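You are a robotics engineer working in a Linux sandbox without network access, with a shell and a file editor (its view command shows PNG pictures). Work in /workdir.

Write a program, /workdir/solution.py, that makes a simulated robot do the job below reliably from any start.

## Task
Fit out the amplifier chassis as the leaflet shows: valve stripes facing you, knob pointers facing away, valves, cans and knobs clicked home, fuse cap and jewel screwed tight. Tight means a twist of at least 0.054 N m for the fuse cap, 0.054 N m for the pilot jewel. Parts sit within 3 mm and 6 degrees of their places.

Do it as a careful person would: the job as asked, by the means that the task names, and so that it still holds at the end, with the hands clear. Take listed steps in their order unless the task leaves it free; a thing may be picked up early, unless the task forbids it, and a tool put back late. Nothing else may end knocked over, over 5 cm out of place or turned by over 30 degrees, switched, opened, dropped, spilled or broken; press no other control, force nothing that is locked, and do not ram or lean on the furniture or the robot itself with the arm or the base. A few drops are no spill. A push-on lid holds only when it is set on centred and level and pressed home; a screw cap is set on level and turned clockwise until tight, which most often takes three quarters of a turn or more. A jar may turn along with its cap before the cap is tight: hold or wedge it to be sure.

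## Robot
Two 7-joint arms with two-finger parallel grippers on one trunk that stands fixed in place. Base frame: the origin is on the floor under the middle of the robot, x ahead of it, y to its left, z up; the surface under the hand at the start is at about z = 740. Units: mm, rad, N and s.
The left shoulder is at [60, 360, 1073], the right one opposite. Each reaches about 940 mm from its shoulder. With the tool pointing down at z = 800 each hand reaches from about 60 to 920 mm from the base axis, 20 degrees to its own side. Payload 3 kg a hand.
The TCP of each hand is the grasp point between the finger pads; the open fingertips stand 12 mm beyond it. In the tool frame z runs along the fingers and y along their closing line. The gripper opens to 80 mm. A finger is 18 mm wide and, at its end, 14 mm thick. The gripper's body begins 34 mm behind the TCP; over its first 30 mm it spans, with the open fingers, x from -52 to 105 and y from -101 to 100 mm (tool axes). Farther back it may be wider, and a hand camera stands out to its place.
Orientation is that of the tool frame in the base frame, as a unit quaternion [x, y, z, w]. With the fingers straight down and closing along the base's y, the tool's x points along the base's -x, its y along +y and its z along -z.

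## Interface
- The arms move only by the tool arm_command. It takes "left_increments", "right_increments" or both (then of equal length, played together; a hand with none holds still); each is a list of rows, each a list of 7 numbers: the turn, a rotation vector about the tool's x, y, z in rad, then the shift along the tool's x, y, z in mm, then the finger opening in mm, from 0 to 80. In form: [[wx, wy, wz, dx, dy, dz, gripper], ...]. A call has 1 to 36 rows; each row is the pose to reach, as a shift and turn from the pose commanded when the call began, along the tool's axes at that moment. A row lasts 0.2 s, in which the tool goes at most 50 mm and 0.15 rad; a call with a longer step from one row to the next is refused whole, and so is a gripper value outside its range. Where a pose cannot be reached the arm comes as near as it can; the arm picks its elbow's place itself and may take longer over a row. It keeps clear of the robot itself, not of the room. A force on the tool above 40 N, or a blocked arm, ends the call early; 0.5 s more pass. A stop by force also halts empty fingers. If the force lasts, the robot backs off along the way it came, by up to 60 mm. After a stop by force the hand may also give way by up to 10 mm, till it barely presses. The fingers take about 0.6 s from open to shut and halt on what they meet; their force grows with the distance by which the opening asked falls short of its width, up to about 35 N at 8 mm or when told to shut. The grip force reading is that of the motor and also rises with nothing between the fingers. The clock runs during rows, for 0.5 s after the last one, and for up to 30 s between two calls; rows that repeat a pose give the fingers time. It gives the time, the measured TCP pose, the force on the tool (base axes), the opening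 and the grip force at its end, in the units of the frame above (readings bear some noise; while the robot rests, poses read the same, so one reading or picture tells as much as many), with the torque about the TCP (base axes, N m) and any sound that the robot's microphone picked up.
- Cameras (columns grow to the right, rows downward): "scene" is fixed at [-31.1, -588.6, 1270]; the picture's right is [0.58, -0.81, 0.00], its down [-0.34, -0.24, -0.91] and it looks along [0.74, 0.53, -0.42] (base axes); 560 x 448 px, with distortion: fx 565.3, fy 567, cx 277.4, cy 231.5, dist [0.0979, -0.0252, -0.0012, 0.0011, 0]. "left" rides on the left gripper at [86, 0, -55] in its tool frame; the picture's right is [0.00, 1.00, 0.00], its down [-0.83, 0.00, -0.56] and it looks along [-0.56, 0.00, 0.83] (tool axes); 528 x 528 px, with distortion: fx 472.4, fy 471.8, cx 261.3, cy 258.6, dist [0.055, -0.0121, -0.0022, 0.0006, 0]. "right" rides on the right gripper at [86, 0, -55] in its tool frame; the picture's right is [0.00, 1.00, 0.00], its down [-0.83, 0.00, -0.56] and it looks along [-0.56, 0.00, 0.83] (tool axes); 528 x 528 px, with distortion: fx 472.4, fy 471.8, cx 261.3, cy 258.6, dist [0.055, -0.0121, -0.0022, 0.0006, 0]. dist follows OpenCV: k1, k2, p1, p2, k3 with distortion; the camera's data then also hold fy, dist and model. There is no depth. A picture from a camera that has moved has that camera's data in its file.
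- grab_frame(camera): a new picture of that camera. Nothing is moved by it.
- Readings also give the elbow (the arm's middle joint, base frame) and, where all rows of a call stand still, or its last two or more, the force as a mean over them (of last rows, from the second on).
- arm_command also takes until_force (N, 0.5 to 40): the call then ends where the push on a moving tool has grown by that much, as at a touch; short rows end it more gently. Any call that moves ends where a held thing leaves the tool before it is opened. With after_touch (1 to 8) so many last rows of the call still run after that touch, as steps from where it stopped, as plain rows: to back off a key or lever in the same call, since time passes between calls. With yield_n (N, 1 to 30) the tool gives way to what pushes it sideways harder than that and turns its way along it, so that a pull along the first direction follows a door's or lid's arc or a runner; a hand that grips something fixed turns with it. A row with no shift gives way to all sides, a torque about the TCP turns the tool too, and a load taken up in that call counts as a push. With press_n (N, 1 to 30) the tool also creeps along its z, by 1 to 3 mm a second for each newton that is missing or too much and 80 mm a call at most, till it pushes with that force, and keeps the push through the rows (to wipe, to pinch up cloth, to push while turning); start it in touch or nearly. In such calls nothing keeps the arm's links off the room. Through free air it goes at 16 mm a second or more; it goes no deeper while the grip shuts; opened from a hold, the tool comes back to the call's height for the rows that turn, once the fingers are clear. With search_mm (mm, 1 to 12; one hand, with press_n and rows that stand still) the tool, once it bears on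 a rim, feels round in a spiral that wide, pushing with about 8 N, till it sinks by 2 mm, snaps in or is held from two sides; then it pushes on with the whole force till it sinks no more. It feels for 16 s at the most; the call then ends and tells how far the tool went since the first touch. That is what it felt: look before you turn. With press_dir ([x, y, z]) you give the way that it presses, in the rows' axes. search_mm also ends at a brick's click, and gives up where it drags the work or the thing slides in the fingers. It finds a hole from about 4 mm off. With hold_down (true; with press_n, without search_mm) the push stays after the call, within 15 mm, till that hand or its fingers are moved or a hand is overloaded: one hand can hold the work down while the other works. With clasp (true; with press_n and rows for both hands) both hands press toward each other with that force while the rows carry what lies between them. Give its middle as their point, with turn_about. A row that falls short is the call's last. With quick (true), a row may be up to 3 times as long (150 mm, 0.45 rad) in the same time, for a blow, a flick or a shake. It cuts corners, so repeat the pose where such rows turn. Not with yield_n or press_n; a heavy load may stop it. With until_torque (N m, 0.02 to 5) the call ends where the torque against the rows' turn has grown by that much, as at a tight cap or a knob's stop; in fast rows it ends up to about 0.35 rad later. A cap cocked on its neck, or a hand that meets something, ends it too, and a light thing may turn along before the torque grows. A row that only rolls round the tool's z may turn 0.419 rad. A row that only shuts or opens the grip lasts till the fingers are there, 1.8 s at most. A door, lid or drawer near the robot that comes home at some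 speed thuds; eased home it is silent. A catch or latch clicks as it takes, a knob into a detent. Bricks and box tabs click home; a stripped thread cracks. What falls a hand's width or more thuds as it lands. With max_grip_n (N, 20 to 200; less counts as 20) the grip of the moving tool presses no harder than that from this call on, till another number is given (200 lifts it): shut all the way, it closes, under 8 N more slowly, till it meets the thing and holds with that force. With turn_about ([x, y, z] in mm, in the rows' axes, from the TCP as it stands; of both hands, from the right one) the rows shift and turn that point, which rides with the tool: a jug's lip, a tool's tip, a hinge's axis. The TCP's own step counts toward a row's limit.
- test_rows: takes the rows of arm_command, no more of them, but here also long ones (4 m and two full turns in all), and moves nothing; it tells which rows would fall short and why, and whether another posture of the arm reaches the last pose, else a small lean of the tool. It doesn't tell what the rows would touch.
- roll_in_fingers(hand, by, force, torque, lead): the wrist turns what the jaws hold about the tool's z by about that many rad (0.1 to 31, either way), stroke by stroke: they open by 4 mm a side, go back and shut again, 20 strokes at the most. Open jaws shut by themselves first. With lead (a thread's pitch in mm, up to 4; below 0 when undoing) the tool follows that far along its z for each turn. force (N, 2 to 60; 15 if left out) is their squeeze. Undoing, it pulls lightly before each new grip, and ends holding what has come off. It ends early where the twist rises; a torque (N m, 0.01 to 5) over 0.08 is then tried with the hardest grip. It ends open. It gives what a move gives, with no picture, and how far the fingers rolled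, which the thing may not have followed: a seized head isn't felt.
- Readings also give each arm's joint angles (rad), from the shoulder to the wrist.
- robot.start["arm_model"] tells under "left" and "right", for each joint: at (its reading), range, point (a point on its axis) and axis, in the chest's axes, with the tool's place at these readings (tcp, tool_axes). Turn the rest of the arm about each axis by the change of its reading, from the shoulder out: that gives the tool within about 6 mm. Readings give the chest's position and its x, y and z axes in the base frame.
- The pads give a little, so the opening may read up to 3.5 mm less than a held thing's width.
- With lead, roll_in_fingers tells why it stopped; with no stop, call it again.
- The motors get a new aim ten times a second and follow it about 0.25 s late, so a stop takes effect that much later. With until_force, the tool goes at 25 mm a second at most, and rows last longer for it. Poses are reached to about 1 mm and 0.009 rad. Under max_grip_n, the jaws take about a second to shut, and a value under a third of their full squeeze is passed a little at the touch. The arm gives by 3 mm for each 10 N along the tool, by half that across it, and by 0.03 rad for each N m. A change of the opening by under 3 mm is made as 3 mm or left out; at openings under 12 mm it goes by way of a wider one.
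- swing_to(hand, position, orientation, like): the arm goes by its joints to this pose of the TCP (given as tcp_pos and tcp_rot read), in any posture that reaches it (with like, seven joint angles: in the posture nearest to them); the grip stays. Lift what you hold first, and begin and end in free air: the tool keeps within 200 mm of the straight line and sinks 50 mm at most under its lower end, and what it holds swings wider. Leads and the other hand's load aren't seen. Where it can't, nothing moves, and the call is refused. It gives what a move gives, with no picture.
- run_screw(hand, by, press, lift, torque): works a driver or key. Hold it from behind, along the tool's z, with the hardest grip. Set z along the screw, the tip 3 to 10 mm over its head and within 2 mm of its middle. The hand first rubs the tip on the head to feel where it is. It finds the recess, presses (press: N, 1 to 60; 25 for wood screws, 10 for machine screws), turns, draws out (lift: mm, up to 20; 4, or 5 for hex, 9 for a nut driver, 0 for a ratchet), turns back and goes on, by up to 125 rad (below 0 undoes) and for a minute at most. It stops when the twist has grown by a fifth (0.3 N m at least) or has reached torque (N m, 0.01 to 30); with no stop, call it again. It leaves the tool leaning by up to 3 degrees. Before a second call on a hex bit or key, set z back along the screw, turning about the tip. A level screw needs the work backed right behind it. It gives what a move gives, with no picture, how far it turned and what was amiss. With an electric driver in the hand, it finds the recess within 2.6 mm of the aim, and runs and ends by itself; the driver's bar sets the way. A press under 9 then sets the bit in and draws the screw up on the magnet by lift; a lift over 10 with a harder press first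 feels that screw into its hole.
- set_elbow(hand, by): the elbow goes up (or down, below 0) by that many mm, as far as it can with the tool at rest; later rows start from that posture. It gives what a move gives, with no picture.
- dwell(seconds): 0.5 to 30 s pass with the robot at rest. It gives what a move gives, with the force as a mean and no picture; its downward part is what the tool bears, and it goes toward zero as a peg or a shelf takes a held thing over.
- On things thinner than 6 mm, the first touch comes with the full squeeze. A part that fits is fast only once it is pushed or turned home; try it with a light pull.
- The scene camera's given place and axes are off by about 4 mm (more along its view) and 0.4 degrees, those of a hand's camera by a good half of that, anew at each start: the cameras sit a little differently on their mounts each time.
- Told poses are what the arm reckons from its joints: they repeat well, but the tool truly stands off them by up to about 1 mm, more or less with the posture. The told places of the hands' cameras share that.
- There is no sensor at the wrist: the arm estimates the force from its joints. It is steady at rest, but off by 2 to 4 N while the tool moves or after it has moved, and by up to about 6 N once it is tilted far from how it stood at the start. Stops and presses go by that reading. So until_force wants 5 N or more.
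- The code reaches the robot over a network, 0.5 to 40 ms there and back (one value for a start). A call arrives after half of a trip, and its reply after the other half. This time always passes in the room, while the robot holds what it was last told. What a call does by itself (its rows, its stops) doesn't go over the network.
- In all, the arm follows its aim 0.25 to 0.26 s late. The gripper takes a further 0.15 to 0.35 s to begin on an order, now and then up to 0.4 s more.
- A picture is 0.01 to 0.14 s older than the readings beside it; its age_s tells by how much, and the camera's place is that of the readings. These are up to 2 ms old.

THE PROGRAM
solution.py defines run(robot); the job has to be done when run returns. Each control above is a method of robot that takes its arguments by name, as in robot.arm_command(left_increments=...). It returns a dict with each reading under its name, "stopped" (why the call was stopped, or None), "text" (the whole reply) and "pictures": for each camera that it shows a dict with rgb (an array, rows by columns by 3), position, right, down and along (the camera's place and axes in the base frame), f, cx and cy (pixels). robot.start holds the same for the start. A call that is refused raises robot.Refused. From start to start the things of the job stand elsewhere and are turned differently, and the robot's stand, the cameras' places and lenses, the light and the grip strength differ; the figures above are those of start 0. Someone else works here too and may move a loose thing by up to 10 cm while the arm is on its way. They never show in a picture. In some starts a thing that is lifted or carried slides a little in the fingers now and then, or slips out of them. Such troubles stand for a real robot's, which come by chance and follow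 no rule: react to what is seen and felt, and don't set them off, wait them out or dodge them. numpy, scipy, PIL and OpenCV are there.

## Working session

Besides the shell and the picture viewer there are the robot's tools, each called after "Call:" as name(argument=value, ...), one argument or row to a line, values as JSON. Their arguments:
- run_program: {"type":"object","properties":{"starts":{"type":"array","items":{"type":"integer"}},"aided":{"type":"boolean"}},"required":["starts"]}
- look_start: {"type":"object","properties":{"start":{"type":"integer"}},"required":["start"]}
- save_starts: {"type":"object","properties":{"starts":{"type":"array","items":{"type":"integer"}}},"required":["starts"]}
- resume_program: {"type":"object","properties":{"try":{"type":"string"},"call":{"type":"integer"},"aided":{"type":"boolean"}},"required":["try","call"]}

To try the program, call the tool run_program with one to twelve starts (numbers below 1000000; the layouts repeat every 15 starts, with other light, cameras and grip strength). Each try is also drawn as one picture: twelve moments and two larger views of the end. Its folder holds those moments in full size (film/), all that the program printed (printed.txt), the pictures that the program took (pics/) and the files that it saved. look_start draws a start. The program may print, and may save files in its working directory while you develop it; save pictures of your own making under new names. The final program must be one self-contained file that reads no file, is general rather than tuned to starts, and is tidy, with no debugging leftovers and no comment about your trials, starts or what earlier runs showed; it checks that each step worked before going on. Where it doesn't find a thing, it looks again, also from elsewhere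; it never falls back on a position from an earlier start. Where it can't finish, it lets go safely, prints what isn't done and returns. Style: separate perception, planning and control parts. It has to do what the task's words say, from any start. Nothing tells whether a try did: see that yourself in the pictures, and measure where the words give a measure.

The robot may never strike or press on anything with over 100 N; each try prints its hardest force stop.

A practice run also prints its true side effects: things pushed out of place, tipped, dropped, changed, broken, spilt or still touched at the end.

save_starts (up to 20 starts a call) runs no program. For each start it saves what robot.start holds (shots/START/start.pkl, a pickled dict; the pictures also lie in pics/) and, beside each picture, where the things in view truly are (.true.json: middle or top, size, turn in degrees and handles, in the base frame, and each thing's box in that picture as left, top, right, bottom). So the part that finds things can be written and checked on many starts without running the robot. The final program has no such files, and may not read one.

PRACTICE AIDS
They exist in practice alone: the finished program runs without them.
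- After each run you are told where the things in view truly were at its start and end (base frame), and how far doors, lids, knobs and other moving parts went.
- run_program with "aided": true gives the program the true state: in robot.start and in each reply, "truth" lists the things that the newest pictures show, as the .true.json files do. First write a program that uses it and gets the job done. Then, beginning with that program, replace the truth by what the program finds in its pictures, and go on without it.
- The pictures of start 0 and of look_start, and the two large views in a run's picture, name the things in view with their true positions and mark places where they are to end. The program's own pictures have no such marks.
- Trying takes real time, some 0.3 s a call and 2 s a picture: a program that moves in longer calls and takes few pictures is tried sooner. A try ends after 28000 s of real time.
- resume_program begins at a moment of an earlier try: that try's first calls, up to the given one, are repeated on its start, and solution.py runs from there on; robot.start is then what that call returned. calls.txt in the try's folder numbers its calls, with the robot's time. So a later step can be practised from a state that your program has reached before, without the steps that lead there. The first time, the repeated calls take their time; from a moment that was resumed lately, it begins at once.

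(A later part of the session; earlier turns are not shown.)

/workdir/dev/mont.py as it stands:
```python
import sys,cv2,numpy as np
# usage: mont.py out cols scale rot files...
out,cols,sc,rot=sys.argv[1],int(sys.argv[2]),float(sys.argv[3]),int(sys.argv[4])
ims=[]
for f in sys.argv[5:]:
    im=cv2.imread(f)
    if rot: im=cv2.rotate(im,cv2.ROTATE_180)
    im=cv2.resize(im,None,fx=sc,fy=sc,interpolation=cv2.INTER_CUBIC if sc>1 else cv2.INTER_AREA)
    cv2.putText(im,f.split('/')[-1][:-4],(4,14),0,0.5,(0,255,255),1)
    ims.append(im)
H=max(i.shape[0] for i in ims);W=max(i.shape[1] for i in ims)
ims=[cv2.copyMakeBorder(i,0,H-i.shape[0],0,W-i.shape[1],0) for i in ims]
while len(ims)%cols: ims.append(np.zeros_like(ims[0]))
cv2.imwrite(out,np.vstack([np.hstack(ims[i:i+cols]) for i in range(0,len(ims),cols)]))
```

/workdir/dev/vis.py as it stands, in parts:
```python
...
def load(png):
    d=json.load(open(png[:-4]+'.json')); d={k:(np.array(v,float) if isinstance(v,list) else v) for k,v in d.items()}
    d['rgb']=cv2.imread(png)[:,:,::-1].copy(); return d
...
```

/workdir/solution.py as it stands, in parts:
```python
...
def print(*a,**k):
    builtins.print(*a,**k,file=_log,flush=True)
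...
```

```bash
cd /workdir; cat solution.py | tail -150; python3 -c "
import pickle
s=pickle.load(open('shots/0/start.pkl','rb'))
for k,v in s.items():
    if k!='pictures': print(k, v)
"; cat shots/0/pics/*left.true.json | head -c 3000
```

```text
import numpy as np, cv2, time, pickle
from scipy.spatial.transform import Rotation as Rot
np.set_printoptions(precision=2,suppress=True,linewidth=160)
def unit(v):
    v=np.asarray(v,float); return v/np.linalg.norm(v)
CAM_P=np.array([86.,0,-55]); 
_a=np.arctan2(0.5612,0.8277)
CAM_R=np.array([[0,1,0],[-np.cos(_a),0,-np.sin(_a)],[-np.sin(_a),0,np.cos(_a)]]).T
DOWN=np.diag([-1.,1,-1])
def Rz(d): return Rot.from_euler('z',d,degrees=True).as_matrix()
def Ry(d): return Rot.from_euler('y',d,degrees=True).as_matrix()
def Rx(d): return Rot.from_euler('x',d,degrees=True).as_matrix()
class Bot:
    def __init__(s,robot):
        s.r=robot; s.last=robot.start; s.grip={h:min(80,s.last[h+'_opening']) for h in ('left','right')}
        s.cmd={h:s.pose(h) for h in ('left','right')}; s.pics=[]; s.verbose=True
    def pose(s,h):
        return np.array(s.last[h+'_tcp_pos'],float),Rot.from_quat(s.last[h+'_tcp_rot']).as_matrix()
    def err(s,h):
        p,R=s.pose(h); return p-s.cmd[h][0], np.degrees(Rot.from_matrix(R@s.cmd[h][1].T).as_rotvec())
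    def call(s,name,**kw):
        t=time.time(); c=s.last['clock']
        r=getattr(s.r,name)(**kw)
        if 'clock' in r and name!='grab_frame': s.last=r
        s.dt=(time.time()-t, s.last['clock']-c)
        return r
    def extra(s):
        return [l for l in s.last['text'].split('\n') if not l.startswith(('left_','right_','chest','clock','left joints','right joints'))]
    def rep(s,h,tag=''):
        print(tag,h,'real %.1f sim %.1f'%s.dt,'pos',s.pose(h)[0],'err',*s.err(h),'F',s.last[h+'_force'],'T',s.last[h+'_wrist_torque'],'op',s.last[h+'_opening'],s.last[h+'_finger_force'],[e[:110] for e in s.extra()])
    def move(s,h,p,R=None,grip=None,v=45,w=0.14,hold=0,**kw):
        p0,R0=s.cmd[h]
        if R is None: R=R0
        if grip is not None: s.grip[h]=grip
        d=R0.T@(np.asarray(p,float)-p0); rv=Rot.from_matrix(R0.T@R).as_rotvec()
        n=int(max(1,np.ceil(np.linalg.norm(d)/v),np.ceil(np.linalg.norm(rv)/w)))
        rows=[list(rv*k/n)+list(d*k/n)+[s.grip[h]] for k in range(1,n+1)]
        rows+=[rows[-1]]*hold
        s.call('arm_command',**{h+'_increments':rows},**kw)
        s.cmd[h]=(np.asarray(p,float),R)
        if s.verbose: s.rep(h,'move')
        if s.last['stopped']: s.cmd[h]=s.pose(h)
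        elif 'press_n' in kw: s.cmd[h]=(s.pose(h)[0]-[0,0,0.3*s.last[h+'_force'][2]],R)
        elif np.linalg.norm(s.last[h+'_force'])<4 and np.linalg.norm(s.err(h)[0])>1.2: s.cmd[h]=s.pose(h)
        return s.last
    def jaw(s,h,g,**kw):
        return s.move(h,*s.cmd[h],grip=g,**kw)
    def grab(s,c):
        r=s.call('grab_frame',camera=c)
        pic=dict(r['pictures'][c]); pic['cam']=c
        if c!='scene': pic['tcp']=s.pose(c); pic['joints']=s.last[c+'_joint angles']
        pic['other']={h:s.pose(h) for h in ('left','right')}
        pic['truth']=r.get('truth')
        s.pics.append(pic)
        return pic
    def look(s,h,cam,target,up,**kw):
        z=unit(np.asarray(target,float)-cam); x=unit(np.cross(z,up)); y=np.cross(z,x)
        R=np.c_[x,y,z]@CAM_R.T
        s.move(h,np.asarray(cam)-R@CAM_P,R,**kw)
        return s.grab(h)
    def save(s,name='pics.pkl'):
        pickle.dump(s.pics,open(name,'wb'))
import builtins
_log=open('log.txt','w')
def print(*a,**k):
    builtins.print(*a,**k,file=_log,flush=True)
def truth(r,name,near):
    c=[t for t in r['truth'] if t['name']==name]
    return min(c,key=lambda t:np.linalg.norm(np.array(t['centre'][:2])-near[:2])) if c else None
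def tshow(r,name,near):
    t=truth(r,name,np.array(near)); print('   TRUTH',name,t and (t['centre'],t['yaw'],t['tilt'])); return t
def screw(b,V):
    h='right'; C=np.array(truth(b.r.start,'amplifier chassis',np.zeros(2))['centre'])*[1,1,0]+[2,0,0]
    def pick(n,p,z,R,g=40):
        print('PICK',n)
        b.move(h,[*p,880],R,grip=g); t=tshow(b.grab(h),n,p)
        if t: p=t['centre'][:2]
        b.move(h,[*p,z+25]); b.move(h,[*p,z],v=10); b.jaw(h,0)
        b.move(h,[*p,900]); tshow(b.grab(h),n,p)
    def turn(n,S):
        b.move(h,S+[0,0,900],Rz(80)@DOWN); b.move(h,S+[0,0,860 if n=='fuse cap' else 840]); tshow(b.grab(h),n,S)
        b.move(h,S+[0,0,815],v=2,until_force=6); tshow(b.grab(h),n,S)
        b.verbose=False
        def line(tag):
            t=truth(b.last,n,S); R=b.pose(h)[1]@DOWN.T
            print(tag,'hand yaw %.1f z %.1f'%(np.degrees(np.arctan2(R[1,0],R[0,0])),b.pose(h)[0][2]),'Tz',b.last[h+'_wrist_torque'][2],'F',b.last[h+'_force'],t and (t['centre'][2],t['yaw']),[e[:90] for e in b.extra()])
        for st in range(7):
            if st<3:
                for k in range(2):
                    b.move(h,b.cmd[h][0]-[0,0,.3],Rz(-100)@b.cmd[h][1],w=0.35); line('fast')
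            elif V==0:
                for k in range(10):
                    b.move(h,b.cmd[h][0],Rz(-20)@b.cmd[h][1],w=0.18); line('step')
            else:
                for k in range(3):
                    b.move(h,b.cmd[h][0],Rz(-65)@b.cmd[h][1],w=0.12,until_torque=[0,0.08,0.15][V]); line('stroke')
            b.cmd[h]=b.pose(h); b.jaw(h,30); R=b.pose(h)[1]@DOWN.T; a=np.degrees(np.arctan2(R[1,0],R[0,0])); z=b.pose(h)[0][2]
            b.move(h,S+[0,0,z],Rz((80+a)/2)@DOWN,w=0.4); b.move(h,S+[0,0,z],Rz(80)@DOWN,w=0.4); b.jaw(h,0); line('regrip')
        b.verbose=True
        b.jaw(h,35); b.move(h,S+[0,0,900]); tshow(b.grab(h),n,S)
    if C[0]>690:
        pick('pilot jewel',[643,-369],766,Rz(0)@DOWN,32)
        turn('pilot jewel',C+[-72,-150,0])
        return
    pick('mains fuse',[681,-220],783,Rz(90)@DOWN,25)
    S=C+[-10,-150,0]
    b.move(h,S+[0,0,900],Rz(50)@DOWN); b.move(h,S+[0,0,860])
    b.move(h,S+[0,0,832],v=2,until_force=6)
    if b.pose(h)[0][2]>842: b.jaw(h,0,hold=3,press_n=8,search_mm=3)
    b.jaw(h,20); b.move(h,S+[0,0,900]); tshow(b.grab(h),'mains fuse',S)
    pick('fuse cap',[646,-196],779,Rz(90)@DOWN)
    turn('fuse cap',S)
def run(robot):
    b=Bot(robot)
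    V=int(robot.start['pictures']['scene']['rgb'].astype(int).sum())%3
    print('VARIANT',V)
    try: screw(b,V)
    finally: b.save()
stopped None
text clock: 0.0
left_tcp_pos: [552.5, 269.2, 1122.2]
left_tcp_rot: [0.0, 1.0, 0.0, 0.0]
left_force: [0.0, 0.0, 0.0]
left_wrist_torque: [0.0, 0.0, 0.0]
left_opening: 80.2
left_finger_force: 0.0
left_joint angles: [0.082, -0.176, 0.094, 2.135, 0.017, 1.182, 0.169]
left_elbow: [84.9, 350.0, 1398.1]
right_tcp_pos: [544.9, -195.5, 1074.0]
right_tcp_rot: [0.0, 1.0, 0.0, 0.0]
right_force: [0.0, 0.0, 0.0]
right_wrist_torque: [0.0, 0.0, 0.0]
right_opening: 80.2
right_finger_force: 0.1
right_joint angles: [0.229, -0.108, 0.096, 2.187, 0.012, 1.063, 0.318]
right_elbow: [105.0, -341.0, 1396.1]
chest position: [0.0, -0.1, 1073.0]
chest axes: [[1.0, 0.0004, 0.0], [-0.0004, 1.0, 0.0], [0.0, 0.0, 1.0]]
clock 0.0
left_tcp_pos [552.5, 269.2, 1122.2]
left_tcp_rot [0.0, 1.0, 0.0, 0.0]
left_force [0.0, 0.0, 0.0]
left_wrist_torque [0.0, 0.0, 0.0]
left_opening 80.2
left_finger_force 0.0
left_joint angles [0.082, -0.176, 0.094, 2.135, 0.017, 1.182, 0.169]
left_elbow [84.9, 350.0, 1398.1]
right_tcp_pos [544.9, -195.5, 1074.0]
right_tcp_rot [0.0, 1.0, 0.0, 0.0]
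right_force [0.0, 0.0, 0.0]
right_wrist_torque [0.0, 0.0, 0.0]
right_opening 80.2
right_finger_force 0.1
right_joint angles [0.229, -0.108, 0.096, 2.187, 0.012, 1.063, 0.318]
right_elbow [105.0, -341.0, 1396.1]
chest position [0.0, -0.1, 1073.0]
chest axes [[1.0, 0.0004, 0.0], [-0.0004, 1.0, 0.0], [0.0, 0.0, 1.0]]
arm_model {'left': {'at': [0.08221, -0.17593, 0.09477, 2.13506, 0.01798, 1.18176, 0.16877], 'range': [[-2.86234, 2.86234], [-1.72788, 1.72788], [-2.86234, 2.86234], [0.10472, 3.03687], [-2.86234, 2.86234], [-0.57596, 3.12414], [-3.64774, 2.07694]], 'point': [[60.0, 360.0, 0.0], [60.0, 360.0, 0.0], [4.9, 364.5, 311.1], [84.8, 350.1, 325.5], [465.7, 283.8, 256.2], [465.7, 283.8, 256.2], [552.4, 269.0, 149.2]], 'axis': [[0.0, 0.0, -1.0], [0.0821, 0.9966, 0.0], [0.1745, -0.0144, -0.9846], [0.1745, 0.9845, 0.0166], [-0.9122, 0.1553, 0.3793], [0.1678, 0.9858, -0.0001], [0.0, 0.0001, 1.0]], 'slides': [False, False, False, False, False, False, False], 'tcp': [552.4, 269.0, 49.2], 'tool_axes': [[-1.0, -0.0002, 0.0], [-0.0002, 1.0, -0.0001], [0.0, -0.0001, -1.0]]}, 'right': {'at': [0.22794, -0.10751, 0.09599, 2.18637, 0.01187, 1.06238, 0.3173], 'range': [[-2.86234, 2.86234], [-1.72788, 1.72788], [-2.86234, 2.86234], [0.10472, 3.03687], [-2.86234, 2.86234], [-0.57596, 3.12414], [-3.64774, 2.07694]], 'point': [[60.0, -360.0, 0.0], [60.0, -360.0, 0.0], [27.0, -367.7, 314.2], [104.7, -341.5, 323.0], [461.2, -223.3, 208.1], [461.2, -223.3, 208.1], [544.8, -195.8, 101.1]], 'axis': [[0.0, 0.0, 1.0], [-0.2261, 0.9741, 0.0], [-0.1046, -0.0243, 0.9942], [-0.3178, 0.9481, -0.0103], [0.8298, 0.2728, -0.4868], [-0.3123, 0.95, 0.0001], [-0.0001, 0.0001, -1.0]], 'slides': [False, False, False, False, False, False, False], 'tcp': [544.8, -195.8, 1.1], 'tool_axes': [[-1.0, -0.0003, 0.0001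], [-0.0003, 1.0, 0.0001], [-0.0001, 0.0001, -1.0]]}}
{"time_s": 0.0, "things": [{"name": "amplifier chassis", "centre": [648.0, 25.0, 811.0], "size": [390.0, 200.0, 118.0], "yaw": -90.0, "tilt": 0, "foot_top_z": [752.0, 870.0], "box": [-12, 52, 216, 317]}, {"name": "mains fuse", "centre": [681.0, -220.0, 768.0], "size": [6.0, 6.0, 32.0], "yaw": -90.0, "tilt": 0, "foot_top_z": [752.0, 784.0]}, {"name": "power valve", "centre": [694.0, 439.0, 756.0], "size": [33.0, 33.0, 106.0], "yaw": 82.0, "tilt": 91, "foot_top_z": [733.0, 779.0], "box": [401, 160, 468, 259]}, {"name": "power valve", "centre": [802.0, 375.0, 768.0], "size": [33.0, 33.0, 106.0], "yaw": 30.0, "tilt": 90, "foot_top_z": [745.0, 791.0], "box": [312, 276, 405, 332]}, {"name": "power valve", "centre": [499.0, 173.0, 768.0], "size": [33.0, 33.0, 106.0], "yaw": -144.0, "tilt": 90, "foot_top_z": [745.0, 791.0], "box": [74, -15, 169, 40]}, {"name": "power valve", "centre": [764.0, 280.0, 807.0], "size": [33.0, 33.0, 106.0], "yaw": -96.0, "tilt": 0, "foot_top_z": [754.0, 860.0], "box": [256, 263, 292, 343]}, {"name": "preamp valve", "centre": [487.0, 116.0, 768.0], "size": [32.0, 32.0, 78.0], "yaw": 78.0, "tilt": 94, "foot_top_z": [744.0, 791.0], "box": [30, -16, 79, 26]}, {"name": "preamp valve", "centre": [837.0, 275.0, 767.0], "size": [32.0, 32.0, 78.0], "yaw": -66.0, "tilt": 92, "foot_top_z": [747.0, 788.0], "box": [241, 298, 290, 352]}, {"name": "rectifier valve", "centre": [673.0, 310.0, 769.0], "size": [33.0, 33.0, 90.0], "yaw": -58.0, "tilt": 92, "foot_top_z": [749.0, 790.0], "box": [278, 156, 333, 242]}, {"name": "screening can", "centre": [786.0, -259.0, 772.0], "size": [40.0, 40.0, 85.0], "yaw": 56.0, "tilt": 90, "foot_top_z": [752.0, 792.0]}, {"name": "screening can", "centre": [772.0, -370.0, 769.0], "size":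 [40.0, 40.0, 85.0], "yaw": -90.0, "tilt": 78, "foot_top_z": [738.0, 800.0]}, {"name": "pointer knob", "centre": [482.0, -277.0, 761.0], "size": [23.0, 23.0, 18.0], "yaw": 154.0, "tilt": 0, "foot_top_z": [752.0, 770.0]}, {"name": "pointer knob", "centre": [616.0, -246.0, 761.0], "size": [23.0, 23.0, 18.0], "yaw": 145.0, "tilt": 0, "foot_top_z": [752.0, 770.0]}, {"name": "pointer knob", "centre": [465.0, -117.0, 751.0], "size": [23.0, 23.0, 18.0], "yaw": 86.0, "tilt": 86, "foot_top_z": [739.0, 763.0]}, {"name": "pointer knob", "centre": [653.0, -319.0, 761.0], "size": [23.0, 23.0, 18.0], "yaw": 179.0, "tilt": 0, "foot_top_z": [752.0, 770.0]}, {"name": "fuse cap", "centre": [646.0, -196.0, 764.0], "size": [21.0, 21.0, 25.0], "yaw": 97.0, "tilt": 0, "foot_top_z": [752.0, 777.0]}]}
```

View /workdir/start0/pics/000_scene.png

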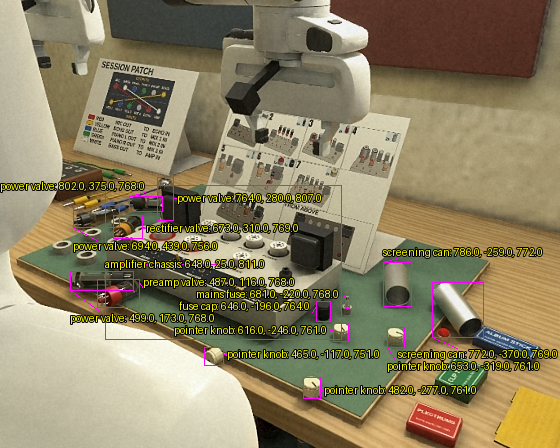

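```bash
cd /workdir; ls runs/00[23]*/pics; cat > dev/layouts.py <<'E'
import json,glob,numpy as np
for s in range(15):
    T={}
    for f in glob.glob(f'shots/{s}/pics/*.true.json'):
        for t in json.load(open(f))['things']:
            T[(t['name'],tuple(t['centre']))]=t
    C=[t for t in T.values() if t['name']=='amplifier chassis'][0]
    c=np.array(C['centre'])*[1,1,0]+[2,0,0]
    print('S',s,'chassis',c[:2],C['yaw'], len(T))
    print('   '+'; '.join('%s(%d,%d,%d y%d t%d)'%(t['name'].split()[0][:4]+t['name'].split()[-1][:1],*(np.array(t['centre'])-c),t['yaw'],t['tilt']) for t in sorted(T.values(),key=lambda t:t['name']) if t is not C))
E
python3 dev/layouts.py
```

```text
runs/002_start0/pics:
000_left.json
000_left.png
000_right.json
000_right.png
000_scene.json
000_scene.png
004_right.json
004_right.png
007_right.json
007_right.png
009_right.json
009_right.png
011_right.json
011_right.png
013_right.json
013_right.png
016_right.json
016_right.png
018_right.json
018_right.png
020_right.json
020_right.png
023_right.json
023_right.png
025_right.json
025_right.png
027_right.json
027_right.png
031_left.json
031_left.png
033_left.json
033_left.png
036_left.json
036_left.png

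runs/003_start0/pics:
000_left.json
000_left.png
000_right.json
000_right.png
000_scene.json
000_scene.png
006_left.json
006_left.png
009_left.json
009_left.png
011_left.json
011_left.png
013_left.json
013_left.png
016_left.json
016_left.png
018_left.json
018_left.png
019_right.json
019_right.png

runs/003_start1/pics:
000_left.json
000_left.png
000_right.json
000_right.png
000_scene.json
000_scene.png
006_left.json
006_left.png
009_left.json
009_left.png
011_left.json
011_left.png
013_left.json
013_left.png
016_left.json
016_left.png
018_left.json
018_left.png
019_right.json
019_right.png
S 0 chassis [650.  25.] -90.0 16
   fusec(-4,-221,764 y97 t0); mainf(31,-245,768 y-90 t0); poink(-168,-302,761 y154 t0); poink(-34,-271,761 y145 t0); poink(-185,-142,751 y86 t86); poink(3,-344,761 y179 t0); powev(44,414,756 y82 t91); powev(152,350,768 y30 t90); powev(-151,148,768 y-144 t90); powev(114,255,807 y-96 t0); preav(-163,91,768 y78 t94); preav(187,250,767 y-66 t92); rectv(23,285,769 y-58 t92); screc(136,-284,772 y56 t90); screc(122,-395,769 y-90 t78)
S 1 chassis [504. -21.] -91.0 16
   fusec(-31,-263,764 y-1 t0); mainf(27,-245,768 y-91 t0); poink(70,-352,761 y-10 t0); poink(-149,-340,761 y105 t0); poink(-172,-391,749 y-91 t0); poink(197,-351,761 y157 t0); powev(-145,36,768 y180 t90); powev(-120,202,768 y3 t91); powev(123,289,768 y65 t91); powev(118,253,807 y-98 t0); preav(227,317,768 y30 t94); preav(46,254,793 y-79 t0); rectv(100,398,756 y88 t92); screc(86,-258,772 y-100 t90); screc(-167,-266,772 y19 t90)
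S 2 chassis [600.  75.] -90.0 16
   fusec(52,-391,752 y179 t0); mainf(31,-245,768 y-90 t0); poink(-191,-121,751 y-95 t86); poink(-90,-282,761 y-146 t0); poink(-50,-339,761 y-169 t0); poink(-109,-347,761 y-159 t0); powev(-136,24,768 y-32 t91); powev(3,320,768 y163 t90); powev(109,288,768 y-81 t90); powev(107,217,768 y-112 t91); preav(-162,226,768 y-11 t94); preav(183,260,768 y-6 t94); rectv(-142,340,768 y19 t90); screc(149,-254,772 y38 t90); screc(-17,-396,768 y-64 t101)
S 3 chassis [550. 125.] -90.0 16
   fusec(9,-363,764 y-156 t0); mainf(31,-245,768 y-90 t0); poink(115,-366,761 y-15 t0); poink(-128,-365,761 y-31 t0); poink(-191,-29,751 y78 t86); poink(-31,-286,761 y147 t0); powev(2,349,768 y-175 t90); powev(-145,180,768 y28 t90); powev(127,328,768 y41 t90); powev(114,255,807 y-96 t0); preav(-115,366,768 y-55 t92); preav(200,278,767 y-96 t92); rectv(100,399,756 y89 t92); screc(204,-268,772 y109 t90); screc(-168,-258,772 y5 t90)
S 4 chassis [612.  36.] -92.0 16
   fusec(-140,-105,764 y78 t0); mainf(22,-246,768 y-92 t0); poink(-171,-335,761 y-18 t0); poink(38,-418,751 y-7 t86); poink(-43,-347,761 y151 t0); poink(-150,-237,761 y90 t0); powev(132,317,768 y-46 t90); powev(-208,275,756 y-140 t90); powev(-84,503,756 y80 t90); powev(177,264,768 y139 t91); preav(-182,183,762 y79 t73); preav(51,254,793 y-80 t0); rectv(-171,216,766 y112 t108); screc(134,-269,772 y116 t90); screc(96,-427,761 y-105 t90)
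S 5 chassis [550. 125.] -90.0 16
   fusec(-29,-362,764 y66 t0); mainf(31,-245,768 y-90 t0); poink(-140,-395,749 y-126 t0); poink(-40,-284,761 y-107 t0); poink(176,-353,761 y4 t0); poink(-188,-318,749 y-107 t0); powev(-148,325,768 y-36 t90); powev(75,364,768 y179 t91); powev(-14,443,756 y-10 t90); powev(194,281,768 y64 t91); preav(-79,376,767 y-177 t90); preav(42,255,793 y-78 t0); rectv(-149,211,768 y123 t92); screc(201,-275,772 y136 t90); screc(-140,-177,772 y-132 t90)
S 6 chassis [550.  25.] -90.0 16
   fusec(-157,-175,764 y-156 t0); mainf(31,-245,768 y-90 t0); piloj(90,-420,750 y-78 t90); poink(-120,-297,761 y-92 t0); poink(-132,-349,761 y98 t0); poink(41,-338,761 y122 t0); poink(-185,-27,754 y162 t42); powev(-154,169,768 y-1 t90); powev(9,429,756 y-85 t90); powev(114,255,807 y-96 t0); preav(-181,24,764 y136 t115); preav(167,249,768 y-154 t92); rectv(102,373,768 y172 t91); screc(147,-244,772 y-3 t90); screc(-58,-409,765 y-63 t97)
S 7 chassis [600.  75.] -90.0 16
   fusec(-52,-363,764 y11 t0); mainf(31,-245,768 y-90 t0); poink(20,-332,761 y-88 t0); poink(133,-393,754 y-133 t39); poink(-149,-230,761 y23 t0); poink(75,-300,761 y-65 t0); powev(-136,42,768 y-33 t91); powev(-151,185,768 y-57 t91); powev(107,326,768 y137 t91); powev(151,254,768 y153 t90); preav(-1,446,756 y-114 t93); preav(77,225,768 y73 t93); rectv(-68,275,768 y173 t91); screc(194,-276,772 y35 t90); screc(-45,-258,772 y-39 t90)
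S 8 chassis [650.  75.] -90.0 16
   fusec(-99,-258,764 y-134 t0); mainf(31,-245,768 y-90 t0); poink(-183,-238,751 y-91 t86); poink(-138,-361,761 y-40 t0); poink(-32,-307,761 y-122 t0); poink(56,-400,751 y-97 t86); powev(-63,369,768 y-6 t91); powev(-157,216,768 y83 t89); powev(10,343,768 y-14 t90); powev(105,288,768 y-86 t90); preav(-109,419,756 y61 t92); preav(42,255,793 y-78 t0); rectv(-153,68,768 y-92 t90); screc(173,-271,772 y-156 t90); screc(0,-387,772 y138 t90)
S 9 chassis [550. 175.] -90.0 16
   fusec(-5,-276,764 y21 t0); mainf(31,-245,768 y-90 t0); poink(-185,-317,754 y-16 t40); poink(-186,-101,749 y68 t0); poink(-22,-366,761 y-51 t0); poink(60,-394,749 y31 t0); powev(-144,76,768 y-32 t91); powev(-159,205,768 y-105 t91); powev(55,418,756 y64 t90); powev(164,254,768 y-137 t91); preav(154,406,756 y-75 t94); preav(83,238,767 y4 t92); rectv(-35,288,768 y-91 t90); screc(174,-291,772 y-67 t90); screc(-145,-181,772 y107 t90)
S 10 chassis [551. 138.] -91.0 16
   fusec(-85,-299,764 y83 t0); mainf(29,-245,768 y-91 t0); poink(-36,-298,761 y-105 t0); poink(-162,-2,761 y110 t0); poink(-137,49,761 y10 t0); poink(-148,-134,761 y97 t0); powev(157,307,768 y2 t91); powev(-158,211,768 y92 t89); powev(-31,219,768 y-82 t90); powev(192,252,768 y163 t91); preav(-59,301,768 y76 t94); preav(45,255,793 y-79 t0); rectv(-130,475,756 y-106 t90); screc(134,-269,772 y-162 t90); screc(-139,-376,772 y-94 t90)
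S 11 chassis [650.  75.] -90.0 16
   fusec(156,-307,764 y-58 t0); mainf(31,-245,768 y-90 t0); poink(149,-395,751 y4 t86); poink(-167,-62,761 y99 t0); poink(-149,-219,761 y76 t0); poink(-193,-354,751 y-10 t86); powev(-171,3,768 y117 t89); powev(-157,309,768 y-172 t91); powev(81,402,756 y81 t90); powev(145,285,768 y-177 t90); preav(-141,73,768 y114 t94); preav(46,289,768 y-114 t93); rectv(-130,168,768 y-7 t92); screc(108,-239,772 y-160 t90); screc(-68,-378,772 y-141 t90)
S 12 chassis [700. -25.] -90.0 16
   mainf(31,-245,768 y-90 t0); piloj(-57,-344,762 y-89 t0); poink(-199,-232,751 y-92 t90); poink(-153,-98,761 y-159 t0); poink(-166,-319,761 y-118 t0); poink(-130,-360,761 y7 t0); powev(106,367,768 y-65 t90); powev(173,327,768 y51 t90); powev(64,301,768 y-69 t90); powev(114,255,807 y-96 t0); preav(-28,295,768 y87 t94); preav(42,255,793 y-78 t0); rectv(-171,104,767 y114 t88); screc(88,-271,772 y133 t90); screc(185,-401,768 y-90 t79)
S 13 chassis [500. -25.] -90.0 16
   fusec(78,-348,764 y-13 t0); mainf(31,-245,768 y-90 t0); poink(-77,-395,751 y7 t90); poink(-136,-66,761 y21 t0); poink(-135,16,761 y-90 t0); poink(-82,-296,761 y-64 t0); powev(124,400,756 y97 t91); powev(116,354,768 y-69 t91); powev(-183,409,756 y147 t91); powev(177,283,768 y27 t90); preav(50,388,765 y112 t113); preav(90,276,768 y-39 t90); rectv(-156,151,768 y-121 t92); screc(83,-275,772 y52 t90); screc(152,-374,772 y-115 t90)
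S 14 chassis [500. -25.] -90.0 16
   fusec(-127,-205,764 y-3 t0); mainf(31,-245,768 y-90 t0); poink(23,-283,761 y-41 t0); poink(163,-349,761 y-108 t0); poink(-95,-362,761 y85 t0); poink(-185,-372,754 y-122 t39); powev(-151,-54,768 y-65 t90); powev(-91,453,756 y138 t90); powev(-153,346,768 y-70 t90); powev(181,294,768 y22 t90); preav(119,346,767 y-18 t92); preav(42,255,793 y-78 t0); rectv(-164,68,768 y-83 t91); screc(120,-275,772 y-153 t90); screc(133,-417,760 y-93 t90)
```

```bash
cd /workdir; python3 dev/mont.py tmp/m.png 3 1 1 runs/002_start0/pics/00[479]_right.png runs/002_start0/pics/01[136]_right.png runs/002_start0/pics/03[136]_left.png
```

```text
(no output)
```

View /workdir/tmp/m.png

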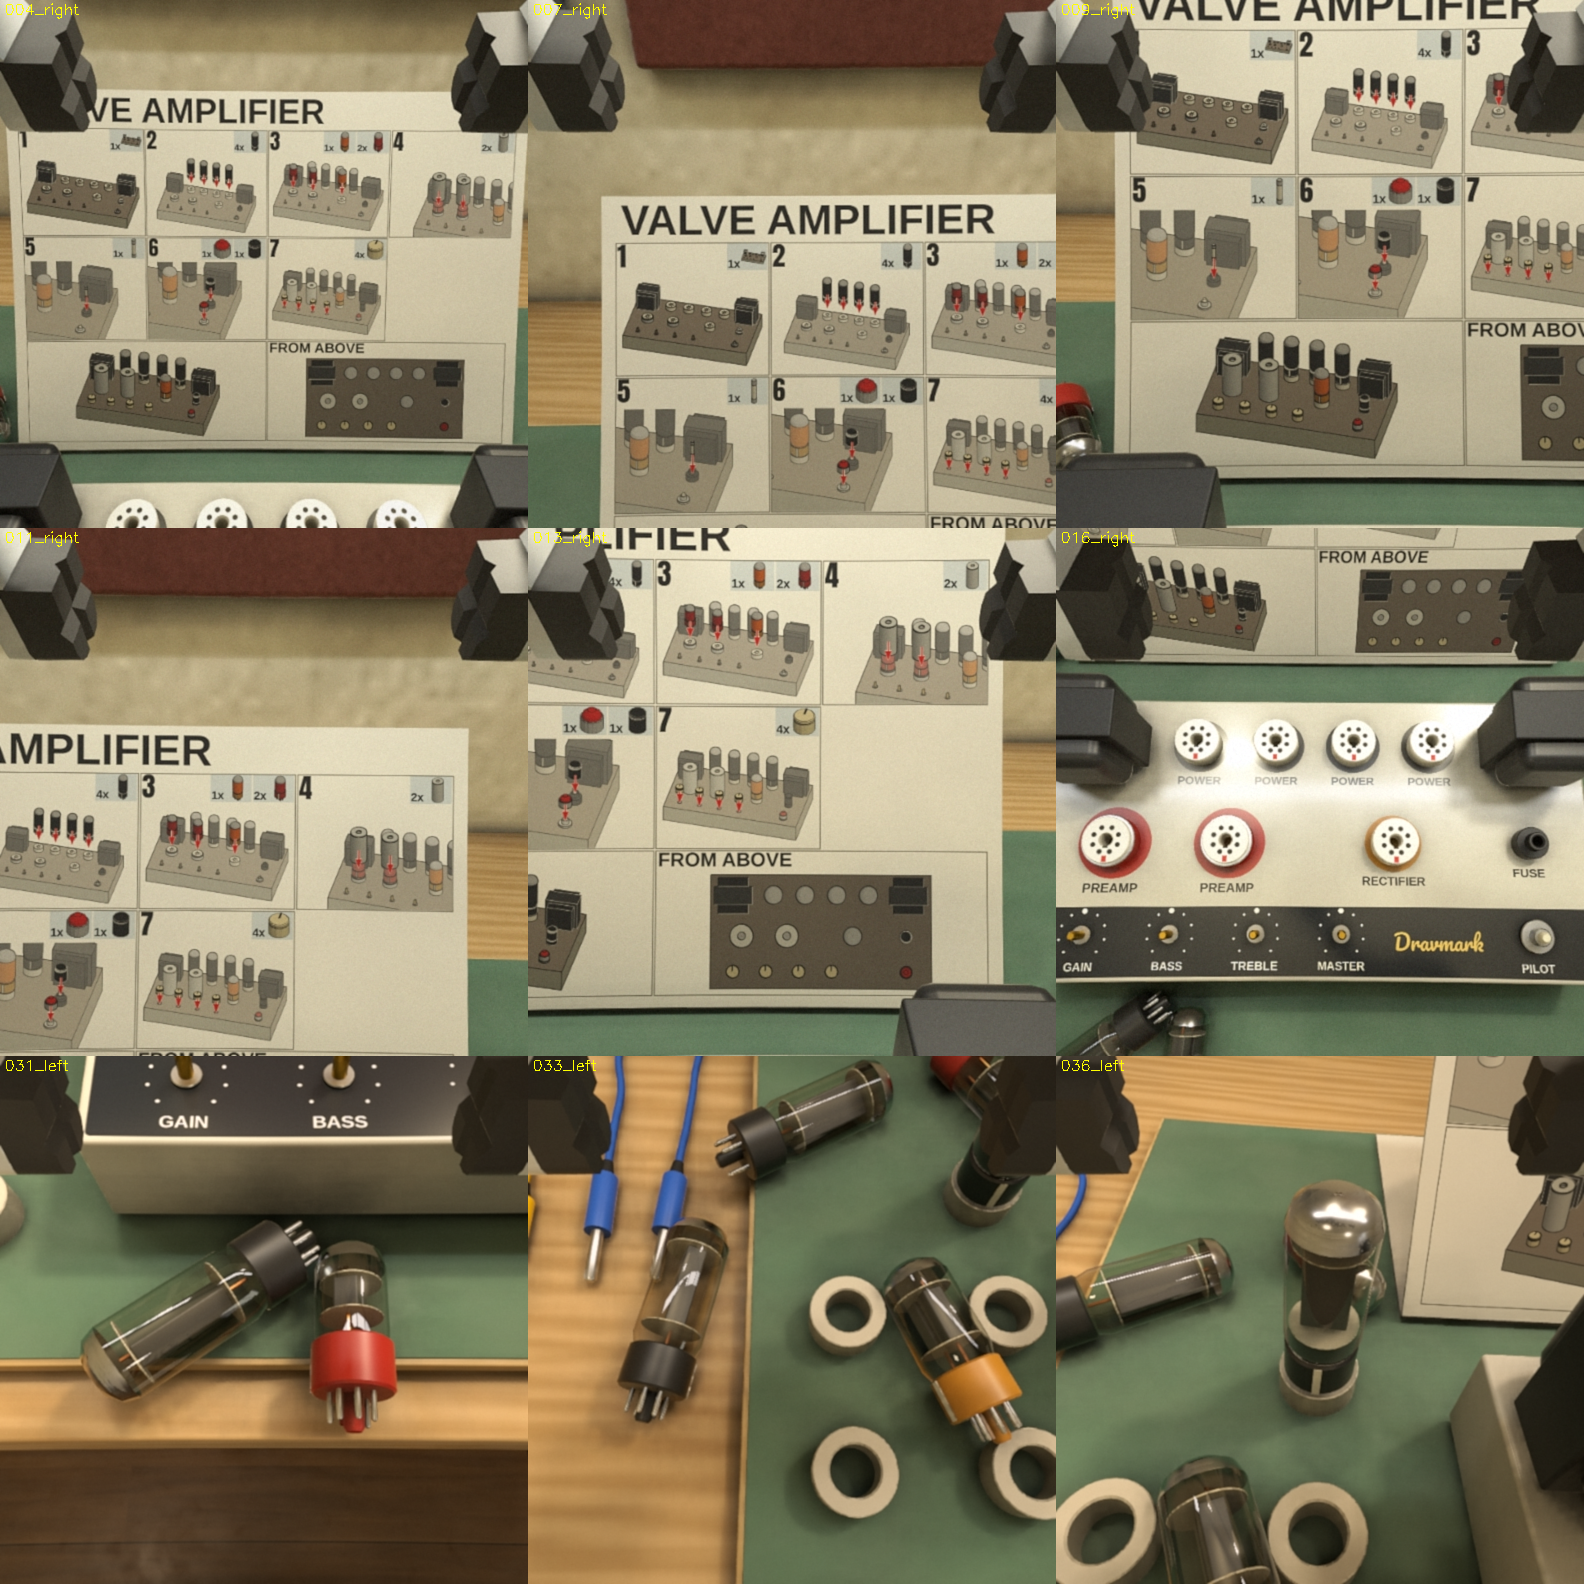

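```bash
cd /workdir; python3 dev/mont.py tmp/m.png 3 1 1 runs/003_start0/pics/00[69]_left.png runs/003_start0/pics/01[1368]_left.png; python3 - <<'E'
import pickle,numpy as np
np.set_printoptions(precision=2,suppress=True,linewidth=160)
P=pickle.load(open('runs/003_start0/pics.pkl','rb'))
for p in P: print(p['cam'],p['position'],p['along'],p['other']['right'][0],p['other']['right'][1].ravel())
E
```

```text
left [ 478.3  328.5 1159.3] [-0. -1. -0.] [ 480.   -20.3 1100.5] [-0. -1. -0. -1.  0. -0.  0.  0. -1.]
left [ 478.1  329.  1159.1] [ 0. -1. -0.] [ 479.9  -20.2 1100.6] [-1.  0.  0.  0.  1.  0. -0.  0. -1.]
left [ 477.9  239.2 1098.8] [ 0. -1. -0.] [ 479.7  -19.9 1100.7] [-1.  0.  0.  0.  1.  0. -0.  0. -1.]
left [ 477.8  239.  1098.8] [ 0. -1. -0.] [ 479.5   49.6 1100.2] [-0. -1.  0. -1. -0. -0.  0. -0. -1.]
left [ 477.9  239.  1098.7] [ 0. -1. -0.] [ 479.4   49.8 1099.9] [-0.65 -0.76 -0.   -0.76  0.65  0.   -0.    0.   -1.  ]
left [ 477.9  239.1 1098.7] [ 0. -1. -0.] [ 480.2   29.8 1100.1] [-1.    0.01 -0.    0.01  1.   -0.   -0.   -0.   -1.  ]
right [ 394.1   29.7 1155.4] [ 0.56 -0.01 -0.83] [ 480.2   29.8 1100.1] [-1.    0.01 -0.    0.01  1.   -0.   -0.   -0.   -1.  ]
```

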